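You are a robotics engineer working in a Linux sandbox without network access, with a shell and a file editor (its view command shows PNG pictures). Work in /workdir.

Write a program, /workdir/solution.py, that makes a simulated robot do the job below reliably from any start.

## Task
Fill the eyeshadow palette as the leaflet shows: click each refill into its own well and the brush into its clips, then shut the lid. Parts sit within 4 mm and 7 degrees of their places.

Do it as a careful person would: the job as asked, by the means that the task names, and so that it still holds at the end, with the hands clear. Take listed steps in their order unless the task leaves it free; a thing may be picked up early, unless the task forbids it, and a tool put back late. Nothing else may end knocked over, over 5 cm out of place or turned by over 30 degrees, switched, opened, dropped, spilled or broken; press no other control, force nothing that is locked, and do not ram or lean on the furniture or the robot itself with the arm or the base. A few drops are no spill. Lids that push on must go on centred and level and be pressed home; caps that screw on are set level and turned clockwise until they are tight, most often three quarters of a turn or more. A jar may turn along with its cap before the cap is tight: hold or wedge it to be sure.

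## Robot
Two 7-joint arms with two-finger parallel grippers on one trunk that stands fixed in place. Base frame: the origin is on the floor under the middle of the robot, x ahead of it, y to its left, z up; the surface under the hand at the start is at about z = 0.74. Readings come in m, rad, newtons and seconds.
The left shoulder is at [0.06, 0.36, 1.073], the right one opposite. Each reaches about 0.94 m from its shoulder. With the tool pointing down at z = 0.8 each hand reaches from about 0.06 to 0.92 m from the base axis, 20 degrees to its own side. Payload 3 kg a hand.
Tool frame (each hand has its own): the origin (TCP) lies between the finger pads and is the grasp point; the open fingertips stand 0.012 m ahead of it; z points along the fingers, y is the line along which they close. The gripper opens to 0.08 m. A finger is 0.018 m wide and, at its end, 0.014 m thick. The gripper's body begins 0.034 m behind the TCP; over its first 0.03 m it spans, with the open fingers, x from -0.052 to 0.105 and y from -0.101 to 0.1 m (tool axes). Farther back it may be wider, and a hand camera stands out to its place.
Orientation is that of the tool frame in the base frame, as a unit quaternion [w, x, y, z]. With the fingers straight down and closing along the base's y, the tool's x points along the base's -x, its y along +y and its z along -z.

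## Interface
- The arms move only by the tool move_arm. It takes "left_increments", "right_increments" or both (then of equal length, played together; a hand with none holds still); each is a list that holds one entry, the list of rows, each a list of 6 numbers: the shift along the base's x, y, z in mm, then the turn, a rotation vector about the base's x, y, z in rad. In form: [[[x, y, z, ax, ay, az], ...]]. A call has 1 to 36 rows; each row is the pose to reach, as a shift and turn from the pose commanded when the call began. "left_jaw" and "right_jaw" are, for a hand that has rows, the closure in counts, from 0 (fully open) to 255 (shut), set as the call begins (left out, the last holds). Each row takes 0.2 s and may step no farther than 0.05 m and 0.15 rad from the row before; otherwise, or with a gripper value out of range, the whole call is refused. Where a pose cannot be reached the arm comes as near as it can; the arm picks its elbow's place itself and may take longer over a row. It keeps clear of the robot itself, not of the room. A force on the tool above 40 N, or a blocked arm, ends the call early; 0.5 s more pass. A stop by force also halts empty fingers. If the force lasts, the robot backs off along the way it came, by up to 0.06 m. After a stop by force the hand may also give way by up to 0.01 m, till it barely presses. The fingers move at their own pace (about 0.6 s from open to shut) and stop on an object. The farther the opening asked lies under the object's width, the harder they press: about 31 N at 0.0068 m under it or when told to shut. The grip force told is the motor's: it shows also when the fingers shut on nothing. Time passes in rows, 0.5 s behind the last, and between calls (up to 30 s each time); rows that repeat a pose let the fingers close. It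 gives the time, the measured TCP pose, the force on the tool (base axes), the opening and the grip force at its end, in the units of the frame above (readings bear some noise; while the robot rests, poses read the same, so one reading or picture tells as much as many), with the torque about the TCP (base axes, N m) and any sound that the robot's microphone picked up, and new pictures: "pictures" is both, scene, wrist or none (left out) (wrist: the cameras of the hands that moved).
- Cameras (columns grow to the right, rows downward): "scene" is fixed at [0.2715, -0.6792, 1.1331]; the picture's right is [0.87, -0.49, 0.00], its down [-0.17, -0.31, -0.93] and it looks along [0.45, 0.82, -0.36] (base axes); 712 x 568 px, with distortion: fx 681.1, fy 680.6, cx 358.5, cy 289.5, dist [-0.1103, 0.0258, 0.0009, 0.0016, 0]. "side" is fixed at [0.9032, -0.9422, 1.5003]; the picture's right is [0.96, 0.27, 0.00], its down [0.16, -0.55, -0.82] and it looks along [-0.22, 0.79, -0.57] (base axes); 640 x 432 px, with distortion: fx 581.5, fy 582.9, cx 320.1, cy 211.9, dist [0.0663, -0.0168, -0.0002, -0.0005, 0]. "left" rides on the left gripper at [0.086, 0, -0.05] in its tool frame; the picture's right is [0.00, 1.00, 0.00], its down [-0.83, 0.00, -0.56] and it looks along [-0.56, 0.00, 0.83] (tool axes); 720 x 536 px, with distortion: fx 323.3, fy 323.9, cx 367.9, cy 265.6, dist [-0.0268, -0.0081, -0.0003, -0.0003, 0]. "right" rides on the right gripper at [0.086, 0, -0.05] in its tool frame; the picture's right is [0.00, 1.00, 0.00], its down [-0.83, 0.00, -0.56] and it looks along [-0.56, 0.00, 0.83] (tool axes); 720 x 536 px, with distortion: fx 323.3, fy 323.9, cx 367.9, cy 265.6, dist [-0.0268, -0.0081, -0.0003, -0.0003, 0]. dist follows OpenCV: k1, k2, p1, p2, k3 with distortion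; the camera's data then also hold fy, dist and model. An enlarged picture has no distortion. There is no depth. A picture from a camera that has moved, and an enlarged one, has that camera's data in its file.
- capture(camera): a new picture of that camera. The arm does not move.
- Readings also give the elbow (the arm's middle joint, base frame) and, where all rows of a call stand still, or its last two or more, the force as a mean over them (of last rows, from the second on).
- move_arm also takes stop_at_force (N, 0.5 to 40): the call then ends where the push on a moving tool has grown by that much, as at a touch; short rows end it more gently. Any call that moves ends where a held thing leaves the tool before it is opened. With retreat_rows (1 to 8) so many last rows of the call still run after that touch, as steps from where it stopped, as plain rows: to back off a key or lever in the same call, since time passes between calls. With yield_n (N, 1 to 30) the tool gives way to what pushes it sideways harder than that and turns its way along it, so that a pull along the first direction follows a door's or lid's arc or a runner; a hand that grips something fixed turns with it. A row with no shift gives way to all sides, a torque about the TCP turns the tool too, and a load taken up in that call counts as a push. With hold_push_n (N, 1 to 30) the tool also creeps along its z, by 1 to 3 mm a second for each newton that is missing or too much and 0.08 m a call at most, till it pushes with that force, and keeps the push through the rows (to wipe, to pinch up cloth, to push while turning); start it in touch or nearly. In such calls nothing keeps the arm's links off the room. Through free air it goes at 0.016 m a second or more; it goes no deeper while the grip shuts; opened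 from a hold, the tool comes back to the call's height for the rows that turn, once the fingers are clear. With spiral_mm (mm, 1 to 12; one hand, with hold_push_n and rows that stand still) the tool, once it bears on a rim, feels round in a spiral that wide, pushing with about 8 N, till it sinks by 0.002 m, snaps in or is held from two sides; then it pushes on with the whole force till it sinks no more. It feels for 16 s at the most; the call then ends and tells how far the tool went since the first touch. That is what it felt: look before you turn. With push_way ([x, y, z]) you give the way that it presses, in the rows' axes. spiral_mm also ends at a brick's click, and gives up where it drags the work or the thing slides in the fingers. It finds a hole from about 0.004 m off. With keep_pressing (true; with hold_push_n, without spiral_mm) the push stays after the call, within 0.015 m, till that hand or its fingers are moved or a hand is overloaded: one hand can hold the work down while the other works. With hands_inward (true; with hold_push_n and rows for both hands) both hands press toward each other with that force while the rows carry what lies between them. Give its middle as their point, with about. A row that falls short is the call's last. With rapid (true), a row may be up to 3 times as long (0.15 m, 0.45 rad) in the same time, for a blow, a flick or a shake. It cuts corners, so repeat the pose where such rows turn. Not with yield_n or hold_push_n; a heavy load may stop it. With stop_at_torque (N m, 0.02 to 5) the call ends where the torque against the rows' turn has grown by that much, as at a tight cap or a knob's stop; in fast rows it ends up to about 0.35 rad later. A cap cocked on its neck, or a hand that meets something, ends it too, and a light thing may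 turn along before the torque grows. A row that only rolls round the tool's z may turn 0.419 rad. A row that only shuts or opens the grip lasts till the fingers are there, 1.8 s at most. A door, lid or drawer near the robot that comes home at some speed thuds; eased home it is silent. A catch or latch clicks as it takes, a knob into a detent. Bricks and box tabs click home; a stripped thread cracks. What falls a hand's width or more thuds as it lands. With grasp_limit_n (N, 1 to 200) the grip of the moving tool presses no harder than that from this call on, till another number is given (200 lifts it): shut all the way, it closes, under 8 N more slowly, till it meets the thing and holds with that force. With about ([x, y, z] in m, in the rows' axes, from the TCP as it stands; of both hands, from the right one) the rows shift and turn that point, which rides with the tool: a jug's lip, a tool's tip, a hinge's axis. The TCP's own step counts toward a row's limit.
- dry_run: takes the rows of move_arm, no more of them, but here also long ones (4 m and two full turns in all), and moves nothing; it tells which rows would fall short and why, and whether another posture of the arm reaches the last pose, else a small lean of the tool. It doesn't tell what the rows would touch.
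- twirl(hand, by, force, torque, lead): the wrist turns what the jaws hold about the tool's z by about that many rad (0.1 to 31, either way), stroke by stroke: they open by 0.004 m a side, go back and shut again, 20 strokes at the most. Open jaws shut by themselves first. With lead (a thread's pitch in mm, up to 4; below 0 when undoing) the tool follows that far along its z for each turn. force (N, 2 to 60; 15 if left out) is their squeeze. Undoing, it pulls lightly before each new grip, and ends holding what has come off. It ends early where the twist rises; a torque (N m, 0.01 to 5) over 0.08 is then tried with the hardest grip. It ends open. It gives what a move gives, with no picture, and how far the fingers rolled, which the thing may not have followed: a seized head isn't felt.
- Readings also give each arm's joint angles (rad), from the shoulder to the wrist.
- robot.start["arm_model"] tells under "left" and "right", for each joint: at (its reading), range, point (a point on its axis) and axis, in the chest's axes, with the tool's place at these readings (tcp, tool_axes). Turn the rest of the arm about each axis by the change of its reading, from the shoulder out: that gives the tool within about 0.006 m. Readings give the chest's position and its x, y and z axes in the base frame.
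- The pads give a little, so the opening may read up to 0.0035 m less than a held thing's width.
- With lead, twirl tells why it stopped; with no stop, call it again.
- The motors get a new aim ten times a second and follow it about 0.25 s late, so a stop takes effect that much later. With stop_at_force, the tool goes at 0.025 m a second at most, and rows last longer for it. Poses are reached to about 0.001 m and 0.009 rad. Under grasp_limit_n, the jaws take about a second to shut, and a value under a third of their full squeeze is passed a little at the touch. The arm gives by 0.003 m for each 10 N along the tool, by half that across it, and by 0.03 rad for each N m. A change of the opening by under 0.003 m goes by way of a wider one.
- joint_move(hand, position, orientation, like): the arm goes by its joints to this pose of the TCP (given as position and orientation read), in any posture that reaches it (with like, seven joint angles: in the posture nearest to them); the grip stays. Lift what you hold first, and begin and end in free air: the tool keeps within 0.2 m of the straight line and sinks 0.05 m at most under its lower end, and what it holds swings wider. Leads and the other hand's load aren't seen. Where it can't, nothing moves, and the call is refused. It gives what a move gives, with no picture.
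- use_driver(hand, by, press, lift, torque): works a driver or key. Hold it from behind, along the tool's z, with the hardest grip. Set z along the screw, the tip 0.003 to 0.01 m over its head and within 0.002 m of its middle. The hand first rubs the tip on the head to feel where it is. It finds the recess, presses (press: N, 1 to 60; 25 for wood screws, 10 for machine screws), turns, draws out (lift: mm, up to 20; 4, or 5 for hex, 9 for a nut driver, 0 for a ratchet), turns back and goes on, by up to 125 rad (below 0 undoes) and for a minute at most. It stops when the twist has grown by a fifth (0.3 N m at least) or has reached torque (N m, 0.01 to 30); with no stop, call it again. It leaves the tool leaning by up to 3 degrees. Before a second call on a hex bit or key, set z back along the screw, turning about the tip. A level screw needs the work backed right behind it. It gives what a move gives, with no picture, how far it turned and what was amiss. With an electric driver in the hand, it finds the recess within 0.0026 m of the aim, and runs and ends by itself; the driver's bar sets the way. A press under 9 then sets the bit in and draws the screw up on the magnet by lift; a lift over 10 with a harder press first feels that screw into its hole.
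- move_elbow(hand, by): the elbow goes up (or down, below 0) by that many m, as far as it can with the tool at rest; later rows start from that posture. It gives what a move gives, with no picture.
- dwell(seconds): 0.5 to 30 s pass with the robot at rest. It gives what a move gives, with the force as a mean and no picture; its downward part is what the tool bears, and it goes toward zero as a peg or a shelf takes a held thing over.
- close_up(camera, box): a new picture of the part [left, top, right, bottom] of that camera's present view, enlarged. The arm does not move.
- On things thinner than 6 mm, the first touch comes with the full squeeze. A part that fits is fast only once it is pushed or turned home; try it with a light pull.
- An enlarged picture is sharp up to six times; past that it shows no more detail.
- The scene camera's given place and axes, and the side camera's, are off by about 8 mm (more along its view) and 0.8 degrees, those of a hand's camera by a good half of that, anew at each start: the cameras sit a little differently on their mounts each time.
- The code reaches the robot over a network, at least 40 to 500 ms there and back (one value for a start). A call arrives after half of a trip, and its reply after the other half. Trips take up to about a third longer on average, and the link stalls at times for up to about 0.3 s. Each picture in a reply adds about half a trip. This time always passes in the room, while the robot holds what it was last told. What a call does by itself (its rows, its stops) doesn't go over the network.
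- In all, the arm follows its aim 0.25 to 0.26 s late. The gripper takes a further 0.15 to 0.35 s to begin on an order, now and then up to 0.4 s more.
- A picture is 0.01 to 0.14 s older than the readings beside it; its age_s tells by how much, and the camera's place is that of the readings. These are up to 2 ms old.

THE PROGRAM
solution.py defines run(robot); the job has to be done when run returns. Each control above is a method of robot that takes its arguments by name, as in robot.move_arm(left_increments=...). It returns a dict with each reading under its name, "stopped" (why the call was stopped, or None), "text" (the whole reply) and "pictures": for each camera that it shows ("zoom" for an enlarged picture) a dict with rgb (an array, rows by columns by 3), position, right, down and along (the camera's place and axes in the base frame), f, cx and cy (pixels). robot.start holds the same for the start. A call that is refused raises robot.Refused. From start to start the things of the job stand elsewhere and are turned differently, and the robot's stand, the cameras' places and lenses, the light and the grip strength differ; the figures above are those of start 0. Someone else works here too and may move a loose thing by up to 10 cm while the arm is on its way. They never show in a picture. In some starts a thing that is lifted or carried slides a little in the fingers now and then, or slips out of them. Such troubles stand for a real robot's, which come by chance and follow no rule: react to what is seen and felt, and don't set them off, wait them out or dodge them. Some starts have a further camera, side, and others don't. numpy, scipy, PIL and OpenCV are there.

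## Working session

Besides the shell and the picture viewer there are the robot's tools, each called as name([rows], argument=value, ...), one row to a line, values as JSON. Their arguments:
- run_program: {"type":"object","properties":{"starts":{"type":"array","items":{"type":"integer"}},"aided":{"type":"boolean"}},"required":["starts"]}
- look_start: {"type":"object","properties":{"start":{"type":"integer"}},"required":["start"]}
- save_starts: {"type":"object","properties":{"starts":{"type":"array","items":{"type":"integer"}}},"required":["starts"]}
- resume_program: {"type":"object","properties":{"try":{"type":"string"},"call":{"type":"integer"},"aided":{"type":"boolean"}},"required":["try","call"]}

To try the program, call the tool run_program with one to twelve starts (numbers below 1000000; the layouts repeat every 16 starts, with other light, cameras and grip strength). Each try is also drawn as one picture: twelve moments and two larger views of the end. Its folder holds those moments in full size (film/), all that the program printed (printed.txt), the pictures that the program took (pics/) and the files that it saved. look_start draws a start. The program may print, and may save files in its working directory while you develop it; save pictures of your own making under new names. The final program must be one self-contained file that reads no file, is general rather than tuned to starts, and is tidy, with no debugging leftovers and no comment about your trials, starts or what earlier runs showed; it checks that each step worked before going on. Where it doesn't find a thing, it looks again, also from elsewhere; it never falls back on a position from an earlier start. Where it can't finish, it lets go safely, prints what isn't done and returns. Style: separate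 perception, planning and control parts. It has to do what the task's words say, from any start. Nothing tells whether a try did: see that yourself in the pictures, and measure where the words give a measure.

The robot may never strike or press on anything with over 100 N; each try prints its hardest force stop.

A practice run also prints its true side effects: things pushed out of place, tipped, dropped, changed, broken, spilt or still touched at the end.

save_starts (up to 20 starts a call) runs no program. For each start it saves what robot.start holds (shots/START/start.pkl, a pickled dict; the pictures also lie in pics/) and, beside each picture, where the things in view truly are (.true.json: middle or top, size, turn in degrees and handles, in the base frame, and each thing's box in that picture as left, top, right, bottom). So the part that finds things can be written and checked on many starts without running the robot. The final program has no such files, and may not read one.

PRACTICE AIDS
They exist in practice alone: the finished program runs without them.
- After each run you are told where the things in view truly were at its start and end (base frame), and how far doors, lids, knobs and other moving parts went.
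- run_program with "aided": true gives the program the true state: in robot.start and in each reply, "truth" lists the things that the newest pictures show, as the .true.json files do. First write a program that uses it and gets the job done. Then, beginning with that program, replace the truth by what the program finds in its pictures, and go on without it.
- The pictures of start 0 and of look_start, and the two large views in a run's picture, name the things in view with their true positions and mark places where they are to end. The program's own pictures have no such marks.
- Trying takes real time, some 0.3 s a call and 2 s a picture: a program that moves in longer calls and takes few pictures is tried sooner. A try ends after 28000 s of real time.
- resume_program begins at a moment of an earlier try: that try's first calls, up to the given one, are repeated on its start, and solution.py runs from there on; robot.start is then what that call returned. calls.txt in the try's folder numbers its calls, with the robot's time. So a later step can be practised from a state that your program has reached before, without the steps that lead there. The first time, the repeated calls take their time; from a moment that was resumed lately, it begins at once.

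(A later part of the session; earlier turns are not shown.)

```bash
cd /workdir; cat src/4_job.py
```

```text
# ======================================================================================
# The job.
# ======================================================================================

SURVEYS = [{"left": [(0.55, 0.27, 1.12, 0, 0.2, 0), (0.66, 0.33, 1.08, 0, -0.05, 0)],
            "right": [(0.55, -0.17, 1.12, 0, 0.2, 0), (0.66, -0.22, 1.08, 0, -0.05, 0)]},
           {"left": [(0.66, 0.42, 1.06, 0.15, 0.1, -0.8), (0.62, 0.1, 1.06, 0, 0.35, -0.3)],
            "right": [(0.66, -0.35, 1.06, -0.15, 0.1, 0.8), (0.68, -0.05, 1.06, 0, 0.1, 0.2)]}]
ATTEMPTS = 14
TROUBLES = (Setback, ValueError, ArithmeticError, cv2.error)        # a fit or a plan may also fail numerically


class Job:
    def __init__(self, robot):
        self.link = Link(robot)
        self.arms = {hand: Arm(self.link, hand) for hand in HANDS}
        self.home = self.stances()
        self.world = World()
        self.busy = None            # the hand that works; the other one is parked
        self.held = None            # the name of the part in the busy hand, and its grip
        self.calibrated = False
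        self.unsure = set()         # things that may not be where the world has them
        self.picks = {name: [] for name in PARTS}       # the picks that were tried
        self.means = {name: [] for name in PARTS}       # and the means of getting at each part
        self.alarms = set()         # the errands on which the case has seemed to have moved
        self.presses = 0            # the presses in vain since the last pick

    @property
    def arm(self):
        return self.arms[self.busy]

    def stances(self):
        return {hand: arm.stance for hand, arm in self.arms.items()}

    # ---- getting about ---------------------------------------------------------------

    def park(self, hand):
        """Takes a hand out of the way.  The last stretch is left to the joints if they can do it: in a straight
        line so near the shoulder the elbow may swing out toward the wall."""
        self.busy = hand
        if effort(self.arm.stance, PARKED[hand]) > 0.02:
            self.travel(PARKED[hand] + np.r_[0.14, 0, 0, 0, 0, 0], WIDEST)
            try:
                self.arm.unwind()
            except Setback:
                self.travel(PARKED[hand])

    def use(self, hand):
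        """Makes a hand the busy one, after parking the other."""
        self.park(other_hand(hand))
        if abs(self.arms[hand].joints[2]) > 0.9:
            self.park(hand)
        self.busy = hand

    def travel(self, goal, opening=None):
        """Takes the busy hand to a stance by a free path, and its fingers to an opening."""
        name, grip = self.held or (None, None)
        held = Box(grip, part_box(name).half) if name else None
        obstacles = self.world.obstacles(name)
        if opening is not None and rooms(self.busy, self.arm.stance, opening, obstacles).min() < 0:
            self.arm.move(backed(self.arm.stance, 0.02), SLOW)
        path = plan_path(self.busy, self.arm.stance, goal, max(self.arm.opening, opening or 0), obstacles, held)
        if path is None:
            raise Setback(f"no free path for the {self.busy} hand")
        for stance in path:
            self.arm.move(stance, CARRYING if name else FAST, opening)
            if name and not self.arm.holds(name):
                raise Setback(f"the {name} slipped out of the fingers")
        if opening is not None and abs(self.arm.opening - opening) > 2 * MM:
            self.arm.set_fingers(opening)

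    def rise(self):
        """Lifts a low hand above the lid's height, wherever the case may stand by now."""
        clear = self.world.table + CASE_HEIGHT + LID_LENGTH + BACK_OFF
        if self.busy and self.arm.stance[2] < clear:
            with suppress(Setback):
                self.travel(np.r_[self.arm.stance[:2], clear, self.arm.stance[3:]])

    def descend(self, stance):
        """The last stretch to a stance; tells whether nothing was felt in the way."""
        self.arm.move(backed(stance, BACK_OFF / 2), SLOW)
        return self.arm.move(stance, CREEPING * 1.5, stop_at_force=7)

    def back_off(self):
        self.arm.move(backed(self.arm.stance), SLOW)

    # ---- finding things --------------------------------------------------------------

    def survey(self, round_):
        """Whole views of the table from both hands; from other places in every other round."""
        views = []
        for hand in sorted(HANDS, key=lambda hand: hand != self.busy):
            self.use(hand)
            for stance in SURVEYS[round_ % len(SURVEYS)][hand]:
                self.travel(np.array(stance), WIDEST)
                views.append(self.arm.look())
        return views

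    def find_case(self, views):
        world = self.world
        for spot in spot_case(self.overview_of(views)):
            self.use("left" if spot[1, 3] > 0 else "right")
            self.travel(viewing_stance(self.busy, origin(spot), 0.34, 0, -0.1), WIDEST)
            case, agreeing = orient_case(self.arm.look_at(origin(spot), 0.11), spot, world.seated)
            if agreeing > 0.6:
                return case
        raise Setback("the case was not found")

    def calibrate_cameras(self):
        cases = []
        for hand in sorted(HANDS, key=lambda hand: hand != self.busy):
            self.use(hand)
            views = []
            for stance in plan_calibration(self.world, hand):
                self.travel(stance, WIDEST)
                views.append(self.arm.look_at(origin(self.world.case), 0.1))
            case, agreeing = calibrate(views, self.world.case) if len(views) > 2 else (None, 0)
            if agreeing <= 0.6:
                raise Setback(f"the {hand} camera could not be calibrated on the case")
            cases.append(case)
        self.world.case = frame((origin(cases[0]) + origin(cases[1])) / 2, cases[1][:3, :3])
        self.world.table = self.world.case[2, 3] - CASE_HEIGHT

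    def overview_of(self, views):
        leaflet = [] if self.world.leaflet is None else leaflet_boxes(self.world.leaflet)
        return Overview(views, self.world.table, grown(leaflet, 6 * MM))

    def explore(self, round_):
        """Finds the leaflet, the case, the boards and the parts, or those of them that have moved."""
        world = self.world
        self.unsure.add(CASE)
        self.rise()
        views = self.survey(round_)
        if not self.calibrated:
            self.find_surroundings(views)
        world.case = self.find_case(views)
        if not self.calibrated:
            self.calibrate_cameras()
            self.find_surroundings(views)
            self.calibrated = True
        overview = self.overview_of(views)
        world.boards = find_boards(overview)
        self.unsure.discard(CASE)
        spots = {name: self.spots_of(overview, name) for name in PARTS if name not in world.seated}
        leftness = {name: found[0][1, 3] if found else 0 for name, found in spots.items()}
        for name in sorted(spots, key=leftness.get, reverse=self.busy == "left"):
            known = [world.loose[name]] if name in world.loose else []
            if name in self.unsure or not any(distance_between(a, b) < 0.015 for a in known for b in spots[name]):
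                self.examine(name, spots[name] + known + [world.seat(name)] * bool(self.picks[name]), round_ > 0)

    def find_surroundings(self, views):
        overview = Overview(views, self.world.table)
        self.world.wall, self.world.leaflet = find_wall(overview), find_leaflet(overview)
        if self.world.leaflet is None:
            raise Setback("the leaflet was not found")

    @staticmethod
    def spots_of(overview, name):
        return spot_brush(overview) if name == BRUSH else spot_refill(overview, name)

    def close_view(self, point, radius, other_eye=None):
        """An enlarged picture of the surroundings of a point; None if no hand can get one."""
        hand, stance = plan_look(self.world, point, self.stances(), self.busy, other_eye)
        if hand is None:
            return None
        self.use(hand)
        self.travel(stance, WIDEST)
        return self.arm.look_at(point, radius)

    def pose_near(self, name, spot, thorough):
        """The pose of a part that lies near a spot, from close views; None if it isn't seen."""
        radius = 0.075 if name == BRUSH else 0.045
        screens, views = self.world.low_things(name), []
        for _ in range(2 if thorough or name == BRUSH else 1):
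            view = self.close_view(origin(spot), radius, origin(views[0].pose) if views else None)
            if view is None:
                break
            views.append(view)
            pose = None if name == BRUSH else fit_refill(view, name, spot, screens)
            if pose is not None:
                return pose
        if name == BRUSH:
            return fit_brush(views, spot) if views else None
        standing = (fit_standing_refill(view, name, spot, self.world.table, screens) for view in views)
        return next((pose for pose in standing if pose is not None), None)

    def examine(self, name, spots, thorough=True):
        """Looks at the spots in turn until the part is found; tells whether it was."""
        self.world.loose.pop(name, None)
        for spot in spots:
            pose = self.pose_near(name, spot, thorough)
            if pose is not None and 2 * MM < pose[2, 3] - self.world.table < 45 * MM:
                self.world.loose[name] = self.world.settled(name, pose)
                self.unsure.discard(name)
                return True
        return False

    def locate(self, name, round_):
        """Makes sure where a part lies: where it was last, or else anywhere on the table."""
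        if name in self.unsure and name in self.world.loose:
            self.examine(name, [self.world.loose[name]])
        if name not in self.world.loose or CASE in self.unsure:
            self.explore(round_)
        if name not in self.world.loose:
            raise Setback(f"the {name} was not found")

    def check_case(self, round_):
        view = self.close_view(origin(self.world.case), 0.1)
        case, agreeing = search_case(view, self.world.case, self.world.seated) if view else (None, 0)
        if agreeing > 0.5:
            self.world.case = case
            self.unsure.discard(CASE)
        else:
            self.explore(round_)

    def watch_case(self, errand):
        """The parked hand looks whether the case has been moved; it may raise one alarm for each errand."""
        view = self.arms[other_hand(self.busy)].look_at(origin(self.world.case), 0.09)
        screens = grown(self.arm.boxes(), 5 * MM)
        if errand not in self.alarms and case_has_moved(view, self.world.case, self.world.seated, screens):
            self.raise_alarm(errand)

    def raise_alarm(self, errand):
        self.alarms.add(errand)
        self.unsure.add(CASE)
        raise Setback("the case is no longer where it was")

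    def measure(self, name, near, radius=0.04):
        """The pose of a part close to the fingers, and the view that shows it."""
        view = self.arm.look_at(origin(near), max(radius, 0.055) if name == BRUSH else radius)
        if name == BRUSH:
            return fit_brush([view], near), view
        pose = fit_refill(view, name, near, self.world.low_things(name))
        return track_refill(view, near, self.world.low_things(name)) if pose is None else pose, view

    # ---- moving a part ---------------------------------------------------------------

    def pick(self, name, option):
        """Takes a part up, after one more look at it from just above."""
        self.picks[name].append(option)
        self.presses = 0
        self.use(option.hand)
        self.travel(backed(option.stance), option.opening)
        self.unsure.add(name)
        self.watch_case(name)
        pose, _ = self.measure(name, self.world.loose[name])
        if pose is None:
            del self.world.loose[name]
            raise Setback(f"the {name} is no longer where it was")
        self.world.loose[name] = pose
        shallower = [(shift(z=lift * MM) @ pose, lift) for lift in (0, 0.5, 1, 1.5)]
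        final, = pick_options(self.world, name, self.busy, shallower, [(option.grip, 0)],
                              near=option.stance, keep_yaw=True)
        if not np.isfinite(final.cost) or effort(final.stance, option.stance) > 0.02:
            raise Setback(f"the {name} lies otherwise than expected")
        if abs(final.opening - option.opening) > 2 * MM:
            self.arm.set_fingers(final.opening)
        if not self.descend(final.stance) and effort(self.arm.stance, final.stance) > 2 * MM:
            raise Setback(f"the fingers met something on the way to the {name}")
        self.arm.unload()
        self.held = name, option.grip
        self.link.sounds.clear()
        self.arm.set_fingers(0)
        self.back_off()
        if not self.arm.holds(name):
            raise Setback(f"the fingers missed the {name}")

    def let_go(self, opening):
        name, grip = self.held
        self.world.loose[name] = self.arm.tool @ grip
        self.arm.unload()
        self.arm.set_fingers(max(opening, self.arm.opening + 5 * MM))
        self.held = None
        self.back_off()

    def lay_down(self, attitudes):
        name, grip = self.held
        option = rest_options(self.world, name, self.busy, [grip], attitudes, self.arm.stance)[0]
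        if not np.isfinite(option.cost):
            raise Setback(f"there is no place for the {name}")
        self.travel(backed(option.stance))
        self.descend(option.stance)
        self.let_go(option.opening)

    def shove(self, name, shove):
        self.use(shove.hand)
        self.travel(backed(shove.stance), 0)
        self.unsure.add(name)
        self.descend(shove.stance)
        if shove.from_above:
            self.arm.drag(np.r_[shove.way, 0, 0, 0])
        else:
            self.arm.move(shove.stance + np.r_[shove.way, 0, 0, 0], CREEPING * 2, stop_at_force=7)
        self.world.loose[name] = shift(*(self.arm.stance - shove.stance)[:2]) @ self.world.loose[name]
        self.back_off()

    def aim_at_seat(self, name, near):
        """Measures the held part and the case in one picture; gives the way to let go, from there."""
        world = self.world
        pose, view = self.measure(name, self.arm.tool @ self.held[1], 0.055)
        if pose is None or abs((inverse(self.arm.tool) @ pose)[1, 3]) > 3 * MM:
            raise Setback(f"the {name} is not seen between the fingers")
        self.held = name, inverse(self.arm.tool) @ pose
        case, agreeing = fit_case(view, world.case, world.seated, [Box(pose, part_box(name).half + MM)])
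        if agreeing < (0.5 if name in self.alarms else 0.66):
            self.raise_alarm(name)
        world.case = case
        option = seat_options(world, name, self.busy, [self.held[1]], np.arange(0, 5, 0.5), near=near, keep_yaw=True)[0]
        if not np.isfinite(option.cost) or effort(option.stance, near) > 0.06:
            raise Setback(f"the {name} sits too badly in the fingers")
        return option

    def set_in(self, name):
        """Carries the held part to its seat, lines it up by sight and lets it go."""
        option = seat_options(self.world, name, self.busy, [self.held[1]], near=self.arm.stance)[0]
        self.travel(option.stance + np.r_[0, 0, 0.02, 0, 0, 0])
        option = self.aim_at_seat(name, option.stance)
        self.arm.move(option.stance + np.r_[0, 0, 0.008, 0, 0, 0], SLOW)
        for look in range(6):
            self.arm.move(option.stance, CREEPING)
            option = self.aim_at_seat(name, option.stance)
            miss = inverse(tools_at(option.stance)[0] @ option.grip) @ self.arm.tool @ option.grip
            beside = length(miss[:2, 3] * [0.3 if name == BRUSH else 1, 1])
            if beside < 0.7 * MM and abs(yaw_of(miss)) < DEG and miss[2, 3] < (1 + 0.5 * look) * MM:
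                break
        self.let_go(option.opening)
        pose, _ = self.measure(name, self.world.seat(name))
        if pose is None:
            raise Setback(f"the {name} is not seen in its seat")
        self.world.loose[name] = pose
        self.unsure.discard(name)

    def click_home(self, name):
        """Presses a part that lies at its seat until it snaps; one that lies a little aside is slid in first."""
        hand, stance = plan_press(self.world, name, self.stances(), self.busy)
        if hand is None:
            raise Setback(f"no hand can press the {name}")
        self.use(hand)
        self.travel(backed(stance, 0.015), 0)
        self.unsure.add(name)
        self.presses += 1
        self.arm.move(stance, SLOW)
        slide = slide_to_seat(self.world, name)
        if slide is not None:
            self.arm.drag(slide)
        for force in (4, 8):
            self.arm.press(-UP, 0.014, force)
            if self.link.heard("snap", "click"):
                break
        self.back_off()
        if not self.link.heard("snap", "click"):
            raise Setback(f"the {name} did not snap in")
        self.link.sounds.clear()
        del self.world.loose[name]
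        self.world.seated.append(name)
        self.presses = 0

    def fetch(self, name, attempt):
        """Takes a part to its seat, or else nearer to that: out of a corner, or to where a better grip is had."""
        means, plan = choose_means(self.world, name, self.busy, self.picks[name], self.means[name])
        if plan is None:
            raise Setback(f"no hand can get at the {name}")
        self.means[name].append(means)
        if isinstance(plan, Shove):
            self.shove(name, plan)
            return
        self.swing_lid(attempt, LID_RAISED if means == "raise the lid" else LID_OPEN)
        self.pick(name, plan.pick)
        if plan.attitudes is None:
            self.set_in(name)
        else:
            self.lay_down(plan.attitudes)

    def fill(self, name, attempt):
        """One try at getting a part from where it lies into its seat."""
        self.locate(name, attempt)
        if not lies_at_seat(self.world, name) or self.presses >= 3:
            self.fetch(name, attempt)
        if name not in self.unsure and lies_at_seat(self.world, name):
            self.click_home(name)

    # ---- the lid ---------------------------------------------------------------------

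    def begin_stroke(self, strokes, attempt, opening):
        """Takes a hand to the first stance of a stroke, another one at each attempt; gives the rest."""
        if not strokes:
            raise Setback("no hand can get at the lid")
        stroke = strokes[attempt % len(strokes)]
        self.use(stroke.hand)
        self.travel(stroke.entry, opening)
        self.watch_case(LID)
        if not self.arm.move(stroke.stances[0], CREEPING * 1.5, stop_at_force=7):
            self.arm.move(stroke.entry, SLOW)
            raise Setback("the fingers met something on the way to the lid")
        return stroke

    def sweep(self, stances):
        for stretch in np.array_split(stances, len(stances) // 16 + 1):
            if self.arm.play(tools_at(stretch), stop_at_force=12):
                raise Setback("the lid does not give way")

    def swing_lid(self, attempt, angle):
        """Open fingers go along with the lid until it is wide open; to raise it they come back pinching it."""
        if list(self.world.lid_angles) == [angle]:
            return
        stroke = self.begin_stroke(plan_swings(self.world), attempt, WALL_OPENING)
        self.world.lid_angles = np.linspace(LID_RAISED, LID_OPEN, 4)
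        try:
            self.sweep(stroke.stances[1:])
            if angle == LID_RAISED:
                self.arm.set_fingers(0, grasp_limit_n=GENTLE_GRIP)
                if self.arm.opening < 0.8 * MM:
                    raise Setback("the fingers missed the lid")
            self.sweep(stroke.stances[-2::-1])
        finally:
            self.arm.set_fingers(WALL_OPENING, grasp_limit_n=FULL_GRIP)
            self.arm.move(stroke.entry, SLOW)
        self.world.lid_angles = [angle]

    def shut_lid(self, attempt):
        """Pushes the lid down from behind until it clicks; a lid too near the leaflet is raised first."""
        self.check_case(attempt)
        pushes = plan_pushes(self.world, LID_OPEN)
        if not pushes or pushes[0].cost > 0.4 and attempt % 2 == 0:
            self.swing_lid(attempt // 2, LID_RAISED)
            pushes = plan_pushes(self.world, LID_RAISED)
        stroke = self.begin_stroke(pushes, attempt // 2, 0)
        self.world.lid_angles = np.linspace(0, LID_OPEN, 10)
        self.link.sounds.clear()
        self.sweep(stroke.stances[1:-1])
        for force in (5, 10):
            self.arm.press(-UP, 0.014, force)
            if self.link.heard("snap", "click"):
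                break
        down = abs(self.arm.stance[2] - stroke.stances[-1][2]) < 2.5 * MM
        self.back_off()
        if not (down and self.link.heard("snap", "click")):
            raise Setback("the lid did not click shut")
        self.world.lid_angles = [0]

    # ---- the whole -------------------------------------------------------------------

    def recover(self):
        """After a setback the hand comes clear; what it still holds is laid down, or set down where it is."""
        if self.held and not self.arm.holds(self.held[0]):
            self.world.loose[self.held[0]] = self.arm.tool @ self.held[1]
            self.world.loose[self.held[0]][2, 3] = self.world.table + 0.01
            self.held = None
        if self.busy and self.arm.stalls > 1:
            self.arm.unwind()
        if self.busy and self.arm.stance[2] < self.world.table + 0.045:
            self.back_off()
        if self.held:
            try:
                self.lay_down(FROM_SIDE + FROM_BACK)
            except Setback:
                self.set_down()

    def set_down(self):
        if self.held:
            self.arm.move(np.r_[self.arm.stance[:2], self.world.table, self.arm.stance[3:]], SLOW, stop_at_force=3)
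            self.let_go(0)

    def persist(self, step, done):
        """Repeats a step, with the number of the attempt, until it is done."""
        troubled = False
        for attempt in range(ATTEMPTS):
            try:
                if troubled:
                    self.recover()
                troubled = False
                step(attempt)
            except TROUBLES as trouble:
                print(f"setback: {trouble}")
                troubled = True
            if done():
                return True
        return False

    def do(self):
        """Does the steps in their order; gives those that are not done."""
        world = self.world
        steps = [("finding the things", self.explore, lambda: self.calibrated)]
        steps += [(f"putting in the {name}", partial(self.fill, name), partial(world.seated.__contains__, name))
                  for name in PARTS]
        steps += [("shutting the lid", self.shut_lid, lambda: max(world.lid_angles) == 0)]
        for index, (title, step, done) in enumerate(steps):
            if not self.persist(step, done):
                return [title for title, _, _ in steps[index:]]
            print(f"done: {title}")
        return []

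    def finish(self):
        """Takes both hands back to where they began."""
        self.recover()
        self.park(self.busy)
        for hand in HANDS:
            self.busy = hand
            self.travel(self.home[hand], WIDEST)


def run(robot):
    job = Job(robot)
    left_over = job.do()
    try:
        job.finish()
    except TROUBLES as trouble:
        print(f"setback: {trouble}")
    print("not done: " + ", ".join(left_over) if left_over else "the palette is filled and shut")
```

```bash
cd /workdir; cat src/2_planning.py
```

```text
# ======================================================================================
# Planning.  A stance is x, y, z of the TCP, the tool's lean from upright (a level rotation
# vector) and its yaw, which counts whole turns as the wrist does.  A grip is the pose of
# a part in the tool's frame.
# ======================================================================================

HANDS = ("left", "right")
SHOULDERS = {"left": np.array([0.06, 0.36, 1.073]), "right": np.array([0.06, -0.36, 1.073])}
UPPER_ARM, FOREARM, FOREARM_CRANK, LONGEST_STRETCH = 0.3266, 0.3928, 0.2116, 0.708
WRIST_OFFSET, HAND_LENGTH, FOREARM_HALF = 0.088, 0.207, np.array([0.2, 0.1, 0.055])
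ROLL_MIDDLE, ROLL_PLAY = {"left": -np.pi / 4, "right": np.pi / 4}, 2.75
MOST_TWIST = 2.5
DOWNWARD = np.diag([-1.0, 1.0, -1.0, 1.0])
MARGINS = np.array([0.8] * 2 + [2] * 2 + [5] * len(HAND_BOXES) + [10]) * MM   # tips, shanks, hand, forearm
AMPLE, WIDEST = 12 * MM, 80 * MM
BACK_OFF = 34 * MM

Posture = namedtuple("Posture", "wrist to_elbow twist roll stretch")
Option = namedtuple("Option", "cost hand grip stance opening")
Transfer = namedtuple("Transfer", "pick attitudes")     # how the part is laid down; None if it goes to its seat
Shove = namedtuple("Shove", "cost hand stance way from_above")
Stroke = namedtuple("Stroke", "cost hand entry stances")


class World:
    """What is known of the things on the table."""

    def __init__(self):
        self.table, self.wall = TABLE_HEIGHT, NEAREST_WALL
        self.case = self.leaflet = None
        self.lid_angles = [LID_OPEN]        # more than one while it is not known how far the lid has gone
        self.boards = []
        self.loose = {}
        self.seated = []

    def with_lid(self, *angles):
        other = copy.copy(self)
        other.lid_angles = angles
        return other

    def seat(self, name):
        return self.case @ seat_of(name)

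    def on_board(self, pose):
        """Whether the middle of a part is over a board."""
        return blocked(origin(pose) + UP, (origin(pose) - UP)[None], grown(self.boards, -3 * MM))[0]

    def settled(self, name, pose):
        """A measured pose of a part, raised if it is sunk into the table or a board."""
        lowest = self.table + self.on_board(pose) * BOARD_HEIGHT + part_box(name).half[2] - MM
        return shift(z=max(lowest - pose[2, 3], 0)) @ pose

    def tall_things(self, without=None):
        boxes = [] if self.leaflet is None else leaflet_boxes(self.leaflet)
        if self.case is None or without == LID:
            return boxes
        return boxes + [lid_box(lid_frame(self.case, angle)) for angle in self.lid_angles]

    def low_things(self, without=None):
        parts = {**self.loose, **{name: self.seat(name) for name in self.seated}}
        return (self.boards + ([] if self.case is None else case_boxes(self.case))
                + [Box(pose, part_box(name).half) for name, pose in parts.items() if name != without])

    def things(self, without=None):
        return self.tall_things(without) + self.low_things(without)

    def obstacles(self, without=None):
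        """The things and the room: the table, the wall on its left, the wall and the shelf behind it."""
        corner = shift(0.8 if self.leaflet is None else self.leaflet[0, 3], self.wall, self.table)
        spans = [((-700, 400), (-1500, 0), (-100, 0)), ((-1100, 400), (0, 100), (0, 1000)),
                 ((210, 400), (-1500, 0), (0, 1000)), ((30, 400), (-1500, 0), (600, 1000))]
        return self.things(without) + [box(*span, corner) for span in spans]


# ---- stances, reach and clearance ----------------------------------------------------

def other_hand(hand):
    return HANDS[1 - HANDS.index(hand)]


def tools_at(stances):
    stances = np.atleast_2d(stances)
    lean = Rotation.from_rotvec(np.c_[stances[:, 3:5], np.zeros(len(stances))])
    tools = np.tile(np.eye(4), (len(stances), 1, 1))
    tools[:, :3, :3] = (lean * Rotation.from_rotvec(np.outer(stances[:, 5], UP))).as_matrix()
    tools[:, :3, 3] = stances[:, :3]
    return tools @ DOWNWARD


def bearing(hand, points):
    away = np.asarray(points)[..., :2] - SHOULDERS[hand][:2]
    return np.arctan2(away[..., 1], away[..., 0])


def postures(hand, tools):
    """How the arm stands at these poses of the tool, with its elbow in the upright plane: the wrist's place from
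    the shoulder, the direction from there to the elbow, the forearm's twist and the hand's roll.  The forearm
    does not twist for a hand that is nearly in line with it.  The stretch is the least of any posture."""
    fingers = tools[:, :3, 2]
    flange = tools[:, :3, 3] - HAND_LENGTH * fingers - SHOULDERS[hand]
    least_stretch = length(flange - WRIST_OFFSET * unit(flange - fingers * dot(flange, fingers)[:, None]))
    outward = unit(flange * [1, 1, 0])
    for _ in range(5):
        wrist = flange - WRIST_OFFSET * outward
        stretch, ahead = length(wrist), unit(wrist * [1, 1, 0])
        at_wrist = np.arccos(np.clip((stretch ** 2 + FOREARM ** 2 - UPPER_ARM ** 2) / (2 * stretch * FOREARM), -1, 1))
        slope = (np.arcsin(wrist[:, 2] / stretch) - at_wrist)[:, None]
        forearm = np.cos(slope - FOREARM_CRANK) * ahead + np.sin(slope - FOREARM_CRANK) * UP
        outward = forearm + 0.18 * outward
        outward = unit(outward - fingers * dot(outward, fingers)[:, None])
    untwisted = unit(np.cross(fingers, np.cross(UP, ahead)))
    outward = np.where(dot(forearm, outward)[:, None] > 0.18, outward, untwisted)
    roll = np.arctan2(-dot(outward, tools[:, :3, 1]), -dot(outward, tools[:, :3, 0]))
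    twisted = np.arccos(np.clip(dot(outward, untwisted), -1, 1))
    return Posture(wrist, -np.cos(slope) * ahead - np.sin(slope) * UP, twisted,
                   ROLL_MIDDLE[hand] + wrapped(roll - ROLL_MIDDLE[hand]), least_stretch)


def stances_of(hand, tools, roll=None):
    """The stances for poses of the tool; the roll of the wrist, if it is known, settles the whole turns."""
    tools = np.reshape(tools, (-1, 4, 4))
    lean = unit(np.cross(UP, -tools[:, :3, 2])) * np.arccos(np.clip(-tools[:, 2, 2:3], -1, 1))
    ahead = Rotation.from_rotvec(-lean).apply(-tools[:, :3, 0])
    about = bearing(hand, tools[:, :3, 3]) + (postures(hand, tools).roll if roll is None else roll)
    return np.c_[tools[:, :3, 3], lean[:, :2], about + wrapped(np.arctan2(ahead[:, 1], ahead[:, 0]) - about)]


def backed(stances, distance=BACK_OFF):
    """The stances drawn back, half along the fingers and half upward."""
    away = unit(UP - tools_at(stances)[:, :3, 2]) * distance
    return np.reshape(np.atleast_2d(stances) + np.c_[away, 0 * away], np.shape(stances))


def arm_at(hand, tools):
    """How much the arm has to spare (m) at these poses of the tool, and the poses of its forearm."""
    wrist, to_elbow, twisted, roll, stretch = postures(hand, tools)
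    spare = np.min([LONGEST_STRETCH - stretch, 0.1 * (ROLL_PLAY - np.abs(roll - ROLL_MIDDLE[hand])),
                    0.1 * (MOST_TWIST - twisted)], 0)
    across = unit(np.cross(UP, wrist))
    forearms = np.tile(np.eye(4), (len(tools), 1, 1))
    forearms[:, :3] = np.stack([to_elbow, across, np.cross(to_elbow, across),
                                SHOULDERS[hand] + wrist + 0.15 * to_elbow], 2)
    return spare, forearms


def gaps(poses, halves, obstacles):
    """For boxes at poses[i, j] with halves[j], the gap [i, j, k] to each obstacle, up to twice AMPLE."""
    result = np.full((*poses.shape[:2], len(obstacles)), 2 * AMPLE)
    extents = (np.abs(poses[..., :3, :3]) @ halves[..., None])[..., 0] + 2 * AMPLE
    for k, (pose, half) in enumerate(obstacles):
        near = (np.abs(poses[..., :3, 3] - pose[:3, 3]) < extents + np.abs(pose[:3, :3]) @ half).all(-1)
        if near.any():
            found = separation(poses[near], halves[near.nonzero()[1]], pose[None].repeat(near.sum(), 0), half[None])
            result[near, k] = np.minimum(2 * AMPLE, found)
    return result


def rooms(hand, stances, opening, obstacles, held=None):
    """How much room (m) is left beyond the margins, at each stance and to each obstacle."""
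    tools = tools_at(stances)
    boxes = finger_boxes(opening) + HAND_BOXES
    poses, halves = [tools @ b.pose for b in boxes] + [arm_at(hand, tools)[1]], [b.half for b in boxes] + [FOREARM_HALF]
    margins = MARGINS
    if held is not None:
        poses, halves, margins = poses + [tools @ held.pose], halves + [held.half], np.r_[margins, 2 * MM]
    return (gaps(np.stack(poses, 1), np.array(halves), obstacles) - margins[:, None]).min(1)


def reach(hand, stances):
    return arm_at(hand, tools_at(stances))[0]


def slack(hand, stances, opening, obstacles):
    """The room to the nearest obstacle at each stance, and the reach to spare; no room where it is out of reach."""
    spare = reach(hand, stances)
    room = np.full(len(spare), -np.inf)
    if (spare >= 0).any():
        room[spare >= 0] = rooms(hand, stances[spare >= 0], opening, obstacles).min(1)
    return room, spare


def strain(room, spare):
    """The cost of being close to an obstacle or to the end of the arm's reach."""
    cost = 0.25 * np.clip(1 - room / 0.003, 0, 1) + 0.3 * np.clip(1 - spare / 0.025, 0, 1)
    return np.where((room >= 0) & (spare >= 0), cost, np.inf)


def cheapest_first(plans):
    return sorted((plan for plan in plans if np.isfinite(plan.cost)), key=lambda plan: plan.cost)


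def approach_strain(hand, stances, opening, obstacles):
    """strain at the stances, or infinity where the hand can't come to them from BACK_OFF."""
    cost = strain(*slack(hand, stances, opening, obstacles))
    for distance in (BACK_OFF, BACK_OFF / 2):
        free = np.isfinite(cost)
        if free.any():
            cost[free] += 0.3 * strain(*slack(hand, backed(stances[free], distance), opening, obstacles))
    return cost


# ---- paths ---------------------------------------------------------------------------

def effort(a, b):
    return length(b[..., :3] - a[..., :3]) + 0.1 * length(b[..., 3:] - a[..., 3:])


def densified(stances, step=0.008):
    pieces = [np.linspace(a, b, int(effort(a, b) / step) + 2) for a, b in zip(stances, stances[1:])]
    return np.concatenate(pieces)


def detours(hand, start, goal):
    """Lists of stances that may lead from one stance to another."""
    def raised(stance, height, pull=0.0):
        inward = unit((SHOULDERS[hand] - stance[:3]) * [1, 1, 0]) * pull
        return np.r_[stance[:2] + inward[:2], max(stance[2], height), stance[3:]]

    yield [start, goal]
    low = max(start[2], goal[2])
    for height in {low, low + 0.015, max(low, 0.85), max(low, 0.9), max(low, 0.96), max(low, 1.08)}:
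        for pull_start, pull_goal in itertools.product((0, 0.06, 0.14), repeat=2):
            yield [start, raised(start, height, pull_start), raised(goal, height, pull_goal), goal]
        over_start, over_goal = raised(start, height), raised(goal, height)
        yield [start, over_start, np.r_[over_goal[:5], start[5]], over_goal, goal]
        yield [start, over_start, np.r_[over_start[:5], goal[5]], over_goal, goal]
    for angle in np.arange(8) * np.pi / 4:
        way = np.array([np.cos(angle), np.sin(angle), 0, 0, 0, 0])
        aside = start + 0.025 * way
        for height in {low, max(low, 0.9), max(low, 0.93)}:
            yield [start, aside, raised(aside, height), raised(goal, height), goal]
        for distance, turned in itertools.product((0.08, 0.16, 0.25), (0, 1)):
            via = np.r_[goal[:2], low + 0.004, start[3:] + turned * (goal - start)[3:]] + distance * way
            if via[0] > 0.38:
                yield [start, raised(start, low), via, goal]
                yield [start, raised(start, low), via, np.r_[via[:3], goal[3:]], goal]


def plan_path(hand, start, goal, opening, obstacles, held=None):
    """A free path as a list of stances; None if there is none.  A part is carried as low as it can be.  Near its
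    ends a path may be as tight as they are, but it may overlap only what they overlap themselves."""
    def cost(path):
        path = np.array(path)
        return effort(path[:-1], path[1:]).sum() + 0.01 * len(path) + (held is not None) * 4 * path[:, 2].max()

    ends = np.array([start, goal])
    room_at_ends, spare_at_ends = rooms(hand, ends, opening, obstacles, held), reach(hand, ends)
    room_at_ends = np.minimum(1.5 * room_at_ends, np.maximum(room_at_ends.min(1, keepdims=True), 0))
    for wanted, path in itertools.product((0.6 * AMPLE, 0.25 * AMPLE), sorted(detours(hand, start, goal), key=cost)):
        stances = densified(path)
        from_ends = effort(stances[:, None], ends)
        least_spare = np.minimum(0, (spare_at_ends - MM + 0.05 * from_ends).min(1))
        least_room = np.minimum(wanted, (room_at_ends - MM + 0.12 * from_ends[..., None]).min(1))
        if ((reach(hand, stances) >= least_spare).all()
                and (rooms(hand, stances, opening, obstacles, held) >= least_room).all()):
            return [b for a, b in zip(path, path[1:]) if effort(a, b) > 1e-6]
    return None


# ---- looking -------------------------------------------------------------------------

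EYE = np.array([0.086, 0, -0.05])


def viewing_stance(hand, point, distance, swing, pitch, roll=0.0, aside=0.0):
    """The stance from which the hand's camera has a point in view, ahead of the fingers."""
    axes = turn(z=bearing(hand, point) + swing) @ turn(y=pitch) @ turn(x=roll) @ DOWNWARD
    sight = unit(np.array([-0.56, aside, 0.83])) * distance
    return stances_of(hand, shift(*point) @ axes @ shift(*-(EYE + sight)))[0]


def eyes_at(stances):
    return (tools_at(stances) @ np.r_[EYE, 1])[:, :3]


def plan_calibration(world, hand):
    """Stances that show the case from sides as different as the arm allows."""
    chosen = []
    for swing, pitch, roll, aside in ((0, -0.4, 0, 0), (1.1, 0.1, 0.3, 0.35), (0.5, 0.45, 0, 0),
                                      (-0.5, 0.4, -0.25, 0.3), (-1.1, 0, -0.3, -0.35), (-0.2, -0.15, 0.35, -0.4)):
        stances = np.array([viewing_stance(hand, origin(world.case), distance, swing * share, pitch * share - outward,
                                           roll * share, aside)
                            for share in (1, 0.6) for outward in (0, 0.2, 0.4) for distance in (0.2, 0.24, 0.29, 0.34)])
        room, spare = slack(hand, stances, 0.08, grown(world.obstacles(), 0.02))
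        chosen += list(stances[(room >= 0) & (spare >= 0) & (stances[:, 2] > world.table + 0.09)][:1])
    return chosen


def plan_look(world, point, stances_now, busy, other_eye=None):
    """The hand and stance for a close, slanting look at a point; from another side than other_eye, if given."""
    best = (np.inf, None, None)
    settings = np.array(list(itertools.product((0.17, 0.22, 0.3), np.arange(-3, 3.1, 0.5), (0.15, -0.1, -0.35))))
    for hand in stances_now:
        stances = np.array([viewing_stance(hand, point, *setting) for setting in settings])
        room, spare = slack(hand, stances, 0.08, grown(world.obstacles(), 0.015))
< truncated lines 298-415 >
...arthest = max(length((origin(spot) - shoulder)[:2]) for shoulder in SHOULDERS.values())
        return length(origin(spot) - near[:3]) + distance_between(spot, world.case) + 4 * max(farthest - 0.74, 0)

    spots, yaws = sorted(free_spots(world, name), key=detour), np.arange(0, 360, 30) * DEG
    poses = [(resting(name, spot @ turn(z=yaw), attitude), cost + detour(spot))
             for spot in spots[:3] + spots[6:30:8] for yaw in yaws for attitude, cost in attitudes]
    if not poses:
        return [Option(np.inf, hand, grip, near, WIDEST) for grip in grips]
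    return options(world, name, hand, poses, [(grip, 0) for grip in grips], [(width_of(name) + 8 * MM, 0)], near)


def rated_picks(world, name, hand, grips, tried, near=None):
    """Ways to take a part up where it lies; those that were tried before cost more."""
    picks = pick_options(world, name, hand, [(world.loose[name], 0)], grips, near=near)
    return [pick._replace(cost=pick.cost + 0.6 * sum(hand == old.hand and effort(old.stance, pick.stance) < 0.02
                                                     for old in tried)) for pick in picks]


def plan_relay(world, name, tried):
    """The pick after which a part can be laid down in the open, a quarter turn nearer to upright if it
    has fallen over.  None if there is none."""
    facing = 1 if name == BRUSH else world.loose[name][2, 2]
    if facing > 0.6:
        grips, attitudes = grips_for(name) + (end_grips() if name == BRUSH else []), UPRIGHT
    elif facing > -0.6:
        grips, attitudes = corner_grips(name), FROM_SIDE
    else:
        plain = [(grip_at(name, 0, depth), 1.6 / depth) for depth in (9, 4.2)]
        grips, attitudes = from_below(corner_grips(name) + plain), FROM_BACK
    best = np.inf, None
    for hand in HANDS:
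        picks = cheapest_first(rated_picks(world, name, hand, grips, tried))[:4 if facing > 0.6 else None]
        if picks:
            places = rest_options(world, name, hand, [pick.grip for pick in picks], attitudes, picks[0].stance)
            for pick, place in zip(picks, places):
                if pick.cost + place.cost < best[0]:
                    best = pick.cost + place.cost, Transfer(pick, attitudes)
    return best[1]


def plan_transfer(world, name, busy, tried):
    """The next pick of a loose part: for its seat if one grip serves both ends well, otherwise for a
    spot from which one does.  None if no hand can take it up."""
    if name != BRUSH and world.loose[name][2, 2] <= 0.6:
        return plan_relay(world, name, tried)
    grips = [(grip, cost) for grip, cost in grips_for(name) if in_sight(grip)]
    picks, places = [], []
    for hand in HANDS:
        places += seat_options(world, name, hand, [grip for grip, _ in grips])
        near = min(places[-len(grips):], key=lambda place: place.cost).stance
        picks += rated_picks(world, name, hand, grips, tried, near)
    pick_costs = np.array([pick.cost + 0.1 * (pick.hand != busy) for pick in picks])
    place_costs = np.array([place.cost for place in places])
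    direct = pick_costs + place_costs
    in_two_goes = pick_costs.min() + (place_costs + [cost for _, cost in grips] * len(HANDS)).min()
    if not np.isfinite(direct.min()):
        return plan_relay(world, name, tried)
    worth_two_goes = direct.min() > in_two_goes + 0.45 + 0.3 * len(tried)
    return worth_two_goes and plan_relay(world, name, tried) or Transfer(picks[direct.argmin()], None)


# ---- pressing and shoving with shut fingers ------------------------------------------

def leaning_tools(most, step):
    """Axes of the tool at all yaws and leaning all ways up to an angle, with a cost for each."""
    leans = [lean for lean in itertools.product(np.arange(-most, most + 1, step) * DEG, repeat=2)
             if np.hypot(*lean) <= (most + step / 2) * DEG]
    tools = tools_at([(0, 0, 0, *lean, yaw) for lean in leans for yaw in np.arange(0, 360, 15) * DEG])
    return tools, np.arccos(np.clip(-tools[:, 2, 2], -1, 1)) + np.abs(tools[:, 2, :2]).min(1)


def tips_on_top(name, pose, axes):
    """The poses at which the lowest part of the fingertips is just above the middle of a part's top."""
    half = part_box(name).half
    rise = half[2] if name == BRUSH else half[np.abs(pose[2, :3]).argmax()] / np.abs(pose[2, :3]).max()
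    lowest = np.c_[-np.clip(axes[:, 2, :2] / 0.03, -1, 1) * [8 * MM, 13 * MM], np.full(len(axes), FINGERTIP)]
    tools = axes.copy()
    tools[:, :3, 3] = origin(pose) + (rise + 2 * MM) * UP - (axes[:, :3, :3] @ lowest[..., None])[..., 0]
    return tools


def tips_beside(name, pose, way, axes):
    """The poses at which the fingertips stand ready to push a part this way: low behind the brush, or
    high behind a refill that stands on its side."""
    behind, above = (BRUSH_RADIUS + 2 * MM, -3 * MM) if name == BRUSH else (REFILL_HALF[2] + 5 * MM, 9 * MM)
    corners = (CORNERS * [9, 14.5, 3] + [0, 0, 9]) * MM @ axes[:, :3, :3].transpose(0, 2, 1)
    tools = axes.copy()
    tools[:, :3, 3] = origin(pose) - np.outer(behind + (corners @ way).max(1), way)
    tools[:, 2, 3] += above - corners[..., 2].min(1)
    return tools


def plan_press(world, name, stances_now, busy):
    """The hand and stance with which to press on a part; None for both if there are none."""
    axes, costs = leaning_tools(32, 8)
    best = np.inf, None, None
    for hand in HANDS:
        stances = stances_of(hand, tips_on_top(name, world.loose[name], axes))
        cost = (costs + approach_strain(hand, stances, 0, world.obstacles(name)) + 0.3 * (hand != busy)
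                + 0.02 * np.abs(stances[:, 5] - stances_now[hand][5]))
        if cost.min() < best[0]:
            best = cost.min(), hand, stances[cost.argmin()]
    return best[1:]


def offset_from_seat(world, name):
    """How far a loose part lies from its seat, along the seat's axes, and how far it is turned from it."""
    miss = inverse(world.seat(name)) @ world.loose[name]
    turned = (np.arccos(min(1, abs(miss[0, 0]))) if name == BRUSH
              else max(abs(wrapped(yaw_of(miss), np.pi / 2)), angle_between(miss[:3, 2], UP)))
    return origin(miss), turned


def lies_at_seat(world, name):
    """Whether a loose part needs no more than to be slid and pressed."""
    offset, turned = offset_from_seat(world, name)
    return length(offset[:2] / ((25, 3) if name == BRUSH else (8, 8))) < MM and offset[2] < 8 * MM and turned < 15 * DEG


def slide_to_seat(world, name):
    """The change of stance that centres the brush in its clips, or slides a refill off the rim of its
    well and a little farther; None if there is no need."""
    seat, pose = world.seat(name), world.loose[name]
    offset, _ = offset_from_seat(world, name)
    if name == BRUSH:
        return np.r_[-offset[0] * seat[:3, 0], 0, 0, 0] if abs(offset[0]) > 1.6 * MM else None
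    way = (origin(seat) - origin(pose)) * [1, 1, 0]
    turning = wrapped(yaw_of(seat) - yaw_of(pose), np.pi / 2)
    return np.r_[way + unit(way) * MM, 0, 0, turning] if offset[2] > 2.5 * MM else None


def worth_of_shove(world, name, way):
    """What it costs to take a part up after it has slid along a way; infinity if it would hit something."""
    pose = world.loose[name]
    path = np.array([shift(*way * share + 1.5 * MM * UP) @ pose for share in np.linspace(0, 1, 12)])[:, None]
    room = gaps(path, part_box(name).half[None], world.things(name)).min((1, 2))
    if room.min() < min(room[0], 2 * MM) - 0.5 * MM:
        return np.inf
    ends = [shift(*way * share) @ pose @ turn(z=yaw) for share, yaw in ((0.75, -0.15), (1, 0.15))]
    grips = [(grip, cost) for grip, cost in grips_for(name) if cost < 0.85]
    if name != BRUSH and pose[2, 2] < -0.6:
        grips = from_below(corner_grips(name))
    picks = [min(pick.cost for hand in HANDS for pick in pick_options(world, name, hand, [(end, 0)], grips))
             for end in ends]
    nearer = length(origin(ends[1])[:2] - [0.5, 0]) - length(origin(pose)[:2] - [0.5, 0])
    return np.mean(np.minimum(picks, 3 + 10 * nearer)) + 3 * length(way)


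def shove_along(world, name, heading, from_above, bound):
    """The best shove of a part in a direction that costs less than a bound; None if there is none."""
    pose, obstacles, best = world.loose[name], world.obstacles(name), None
    if from_above:
        axes, costs = leaning_tools(50, 10)
        tools = tips_on_top(name, shift(*6 * MM * heading) @ pose, axes)
    else:
        axes, costs = leaning_tools(12, 6)
        tools = tips_beside(name, pose, heading, axes)
    ways = np.outer((0, 0.04) if world.on_board(pose) else (0, 0.04, 0.08, 0.135), heading)   # a board may slide along
    worths = [worth_of_shove(world, name, way) for way in ways[1:]]
    for hand in HANDS if min(worths) < bound else ():
        stances = stances_of(hand, tools)
        cost = costs + approach_strain(hand, stances, 0, obstacles) + from_above * (0.5 + world.on_board(pose))
        for done, way, worth in zip(ways, ways[1:], worths):
            for step in np.linspace(done, way, 4)[1:]:
                free = np.isfinite(cost)
                if free.any():
                    cost[free] += 0.1 * strain(*slack(hand, stances[free] + np.r_[step, 0, 0, 0], 0, obstacles))
            if cost.min() + worth < bound:
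                bound = cost.min() + worth
                best = Shove(bound, hand, stances[cost.argmin()], way, from_above)
    return best


def plan_shove(world, name):
    """How to bring out a part that no grip reaches: by dragging it with the fingertips on its top, or
    by raking the brush sideways.  None if it can't be done."""
    pose, best = world.loose[name], None
    if (np.abs(apply(inverse(world.case), origin(pose))[:2]) < CASE_HALF).all():
        return None
    for turned in range(0, 360, 90 if name == BRUSH else 20):
        heading = turn(z=yaw_of(pose) + turned * DEG)[:3, 0]
        from_above = name != BRUSH or turned % 180 == 0
        best = shove_along(world, name, heading, from_above, best.cost if best else np.inf) or best
    return best


def plan_topple(world, name):
    """How to tip a refill that stands on its side over on to its underside; None if that can't be done."""
    pose, obstacles = world.loose[name], world.obstacles(name)
    if name == BRUSH or abs(pose[2, 2]) > 0.3:
        return None
    way = unit(pose[:3, 2] * [-1, -1, 0]) * 24 * MM
    fallen = level(*origin(pose) + way - 7 * MM * UP, np.arctan2(way[1], way[0]))
    cramped = gaps(fallen[None, None], REFILL_HALF[None], obstacles).min() < 0
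    axes, costs = leaning_tools(24, 12)
    tools, shoves = tips_beside(name, pose, unit(way), axes), []
    for hand in HANDS:
        stances = stances_of(hand, tools)
        cost = costs + sum(approach_strain(hand, at, 0, obstacles) for at in (stances, stances + np.r_[way, 0, 0, 0]))
        shoves.append(Shove(cost.min() + 1.5 * cramped, hand, stances[cost.argmin()], way, False))
    return next(iter(cheapest_first(shoves)), None)


# ---- the lid -------------------------------------------------------------------------

LID_RAISED, WALL_OPENING = 85 * DEG, 16 * MM


def lid_gap(tools, lids, boxes):
    """The gaps between boxes that ride on the tools and the lid at these frames."""
    lid = lid_box(np.eye(4))
    return np.min([separation(tools @ b.pose, b.half[None], lids @ lid.pose, lid.half[None]) for b in boxes], 0)


def behind_lid(lids, axes, aside):
    """The poses at which shut fingers with these axes reach over the lid's edge and just touch its
    outside.  They start deep and slide toward the edge; sliding the other way would jam the lid."""
    overhang = np.clip(lids[:, :3, 2] @ axes[:3, 2], 0, 1)
    tools = np.tile(axes @ shift(z=-FINGERTIP), (len(lids), 1, 1))
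    tools[:, :3, 3] += [apply(lid, (depth - LID_LENGTH, aside, LID_THICKNESS))
                        for lid, depth in zip(lids, 14 * MM * np.sqrt(1 - overhang ** 2))]
    for step in 0.02 * 0.5 ** np.arange(9):
        tools[:, :3, 3] -= np.sign(lid_gap(tools, lids, finger_boxes(0)))[:, None] * step * lids[:, :3, 2]
    return tools


def stroke_along(world, hand, entry, tools, lids, opening, cost):
    stances = stances_of(hand, [entry, *tools])
    room, spare = slack(hand, stances, opening, world.obstacles(LID))
    room = min(room.min(), lid_gap(tools, lids, HAND_BOXES).min() - 5 * MM)
    cost += strain(room, spare.min()) if np.abs(np.diff(stances[:, 5])).max() < 1 else np.inf
    return Stroke(cost, hand, stances[0], stances[1:])


def plan_pushes(world, start):
    """Ways to push the lid shut from behind, from an angle on."""
    lids = np.array([lid_frame(world.case, angle) for angle in np.linspace(start + 6 * DEG, 0, 45)])
    strokes = []
    for hand, quarter, lean, aside in itertools.product(HANDS, range(4), (0, 10 * DEG, 20 * DEG), (0, -0.03, 0.03)):
        way = bearing(hand, origin(world.case))
        axes = turn(lean * np.sin(way), -lean * np.cos(way)) @ turn(z=yaw_of(world.case) + quarter * np.pi / 2)
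        tools = behind_lid(lids, axes @ DOWNWARD, aside)
        cost = lean + 5 * abs(aside) + 0.1 * (quarter % 2)
        strokes.append(stroke_along(world, hand, tools[0] @ shift(z=-BACK_OFF), tools, lids, 0, cost))
    return cheapest_first(strokes)


def plan_swings(world):
    """Ways to hold the lid by a side wall, from inside, all the way from raised to open."""
    lids = np.array([lid_frame(world.case, angle) for angle in np.linspace(LID_RAISED, LID_OPEN, 16)])
    strokes = []
    for hand, side, slant, flip in itertools.product(HANDS, (-1, 1), np.array([25, 35, 45]) * DEG, (0, np.pi)):
        tip = shift(36 * MM - LID_LENGTH, side * (CASE_HALF[1] - MM), 13 * MM - 9 * MM * np.sin(slant))
        hold = tip @ turn(y=slant) @ turn(z=flip) @ shift(z=-FINGERTIP)
        entry = lids[0] @ shift(z=-0.028) @ hold
        strokes.append(stroke_along(world, hand, entry, lids @ hold, lids, WALL_OPENING, abs(slant - 40 * DEG)))
    return cheapest_first(strokes)


# ---- the choice of means -------------------------------------------------------------

def choose_means(world, name, busy, tried, used):
    """Whether to take a part as it lies, topple it, raise the lid to get at it, or shove it out first; and
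    the plan for that, which is None if nothing will do.  Means that were used before cost more."""
    transfer, topple = plan_transfer(world.with_lid(LID_OPEN), name, busy, tried), plan_topple(world, name)
    choices = [(transfer.pick.cost if transfer else np.inf, "take", transfer),
               (topple.cost if topple else np.inf, "topple", topple)]
    if min(cost for cost, _, _ in choices) > 1.2:
        relay = plan_relay(world.with_lid(LID_RAISED), name, tried) if plan_swings(world) else None
        shove = plan_shove(world, name)
        choices += [(relay.pick.cost + 1 if relay else np.inf, "raise the lid", relay),
                    (shove.cost + 0.4 if shove else np.inf, "shove", shove)]
    return min(choices, key=lambda choice: choice[0] + 0.3 * used.count(choice[1]))[1:]
```

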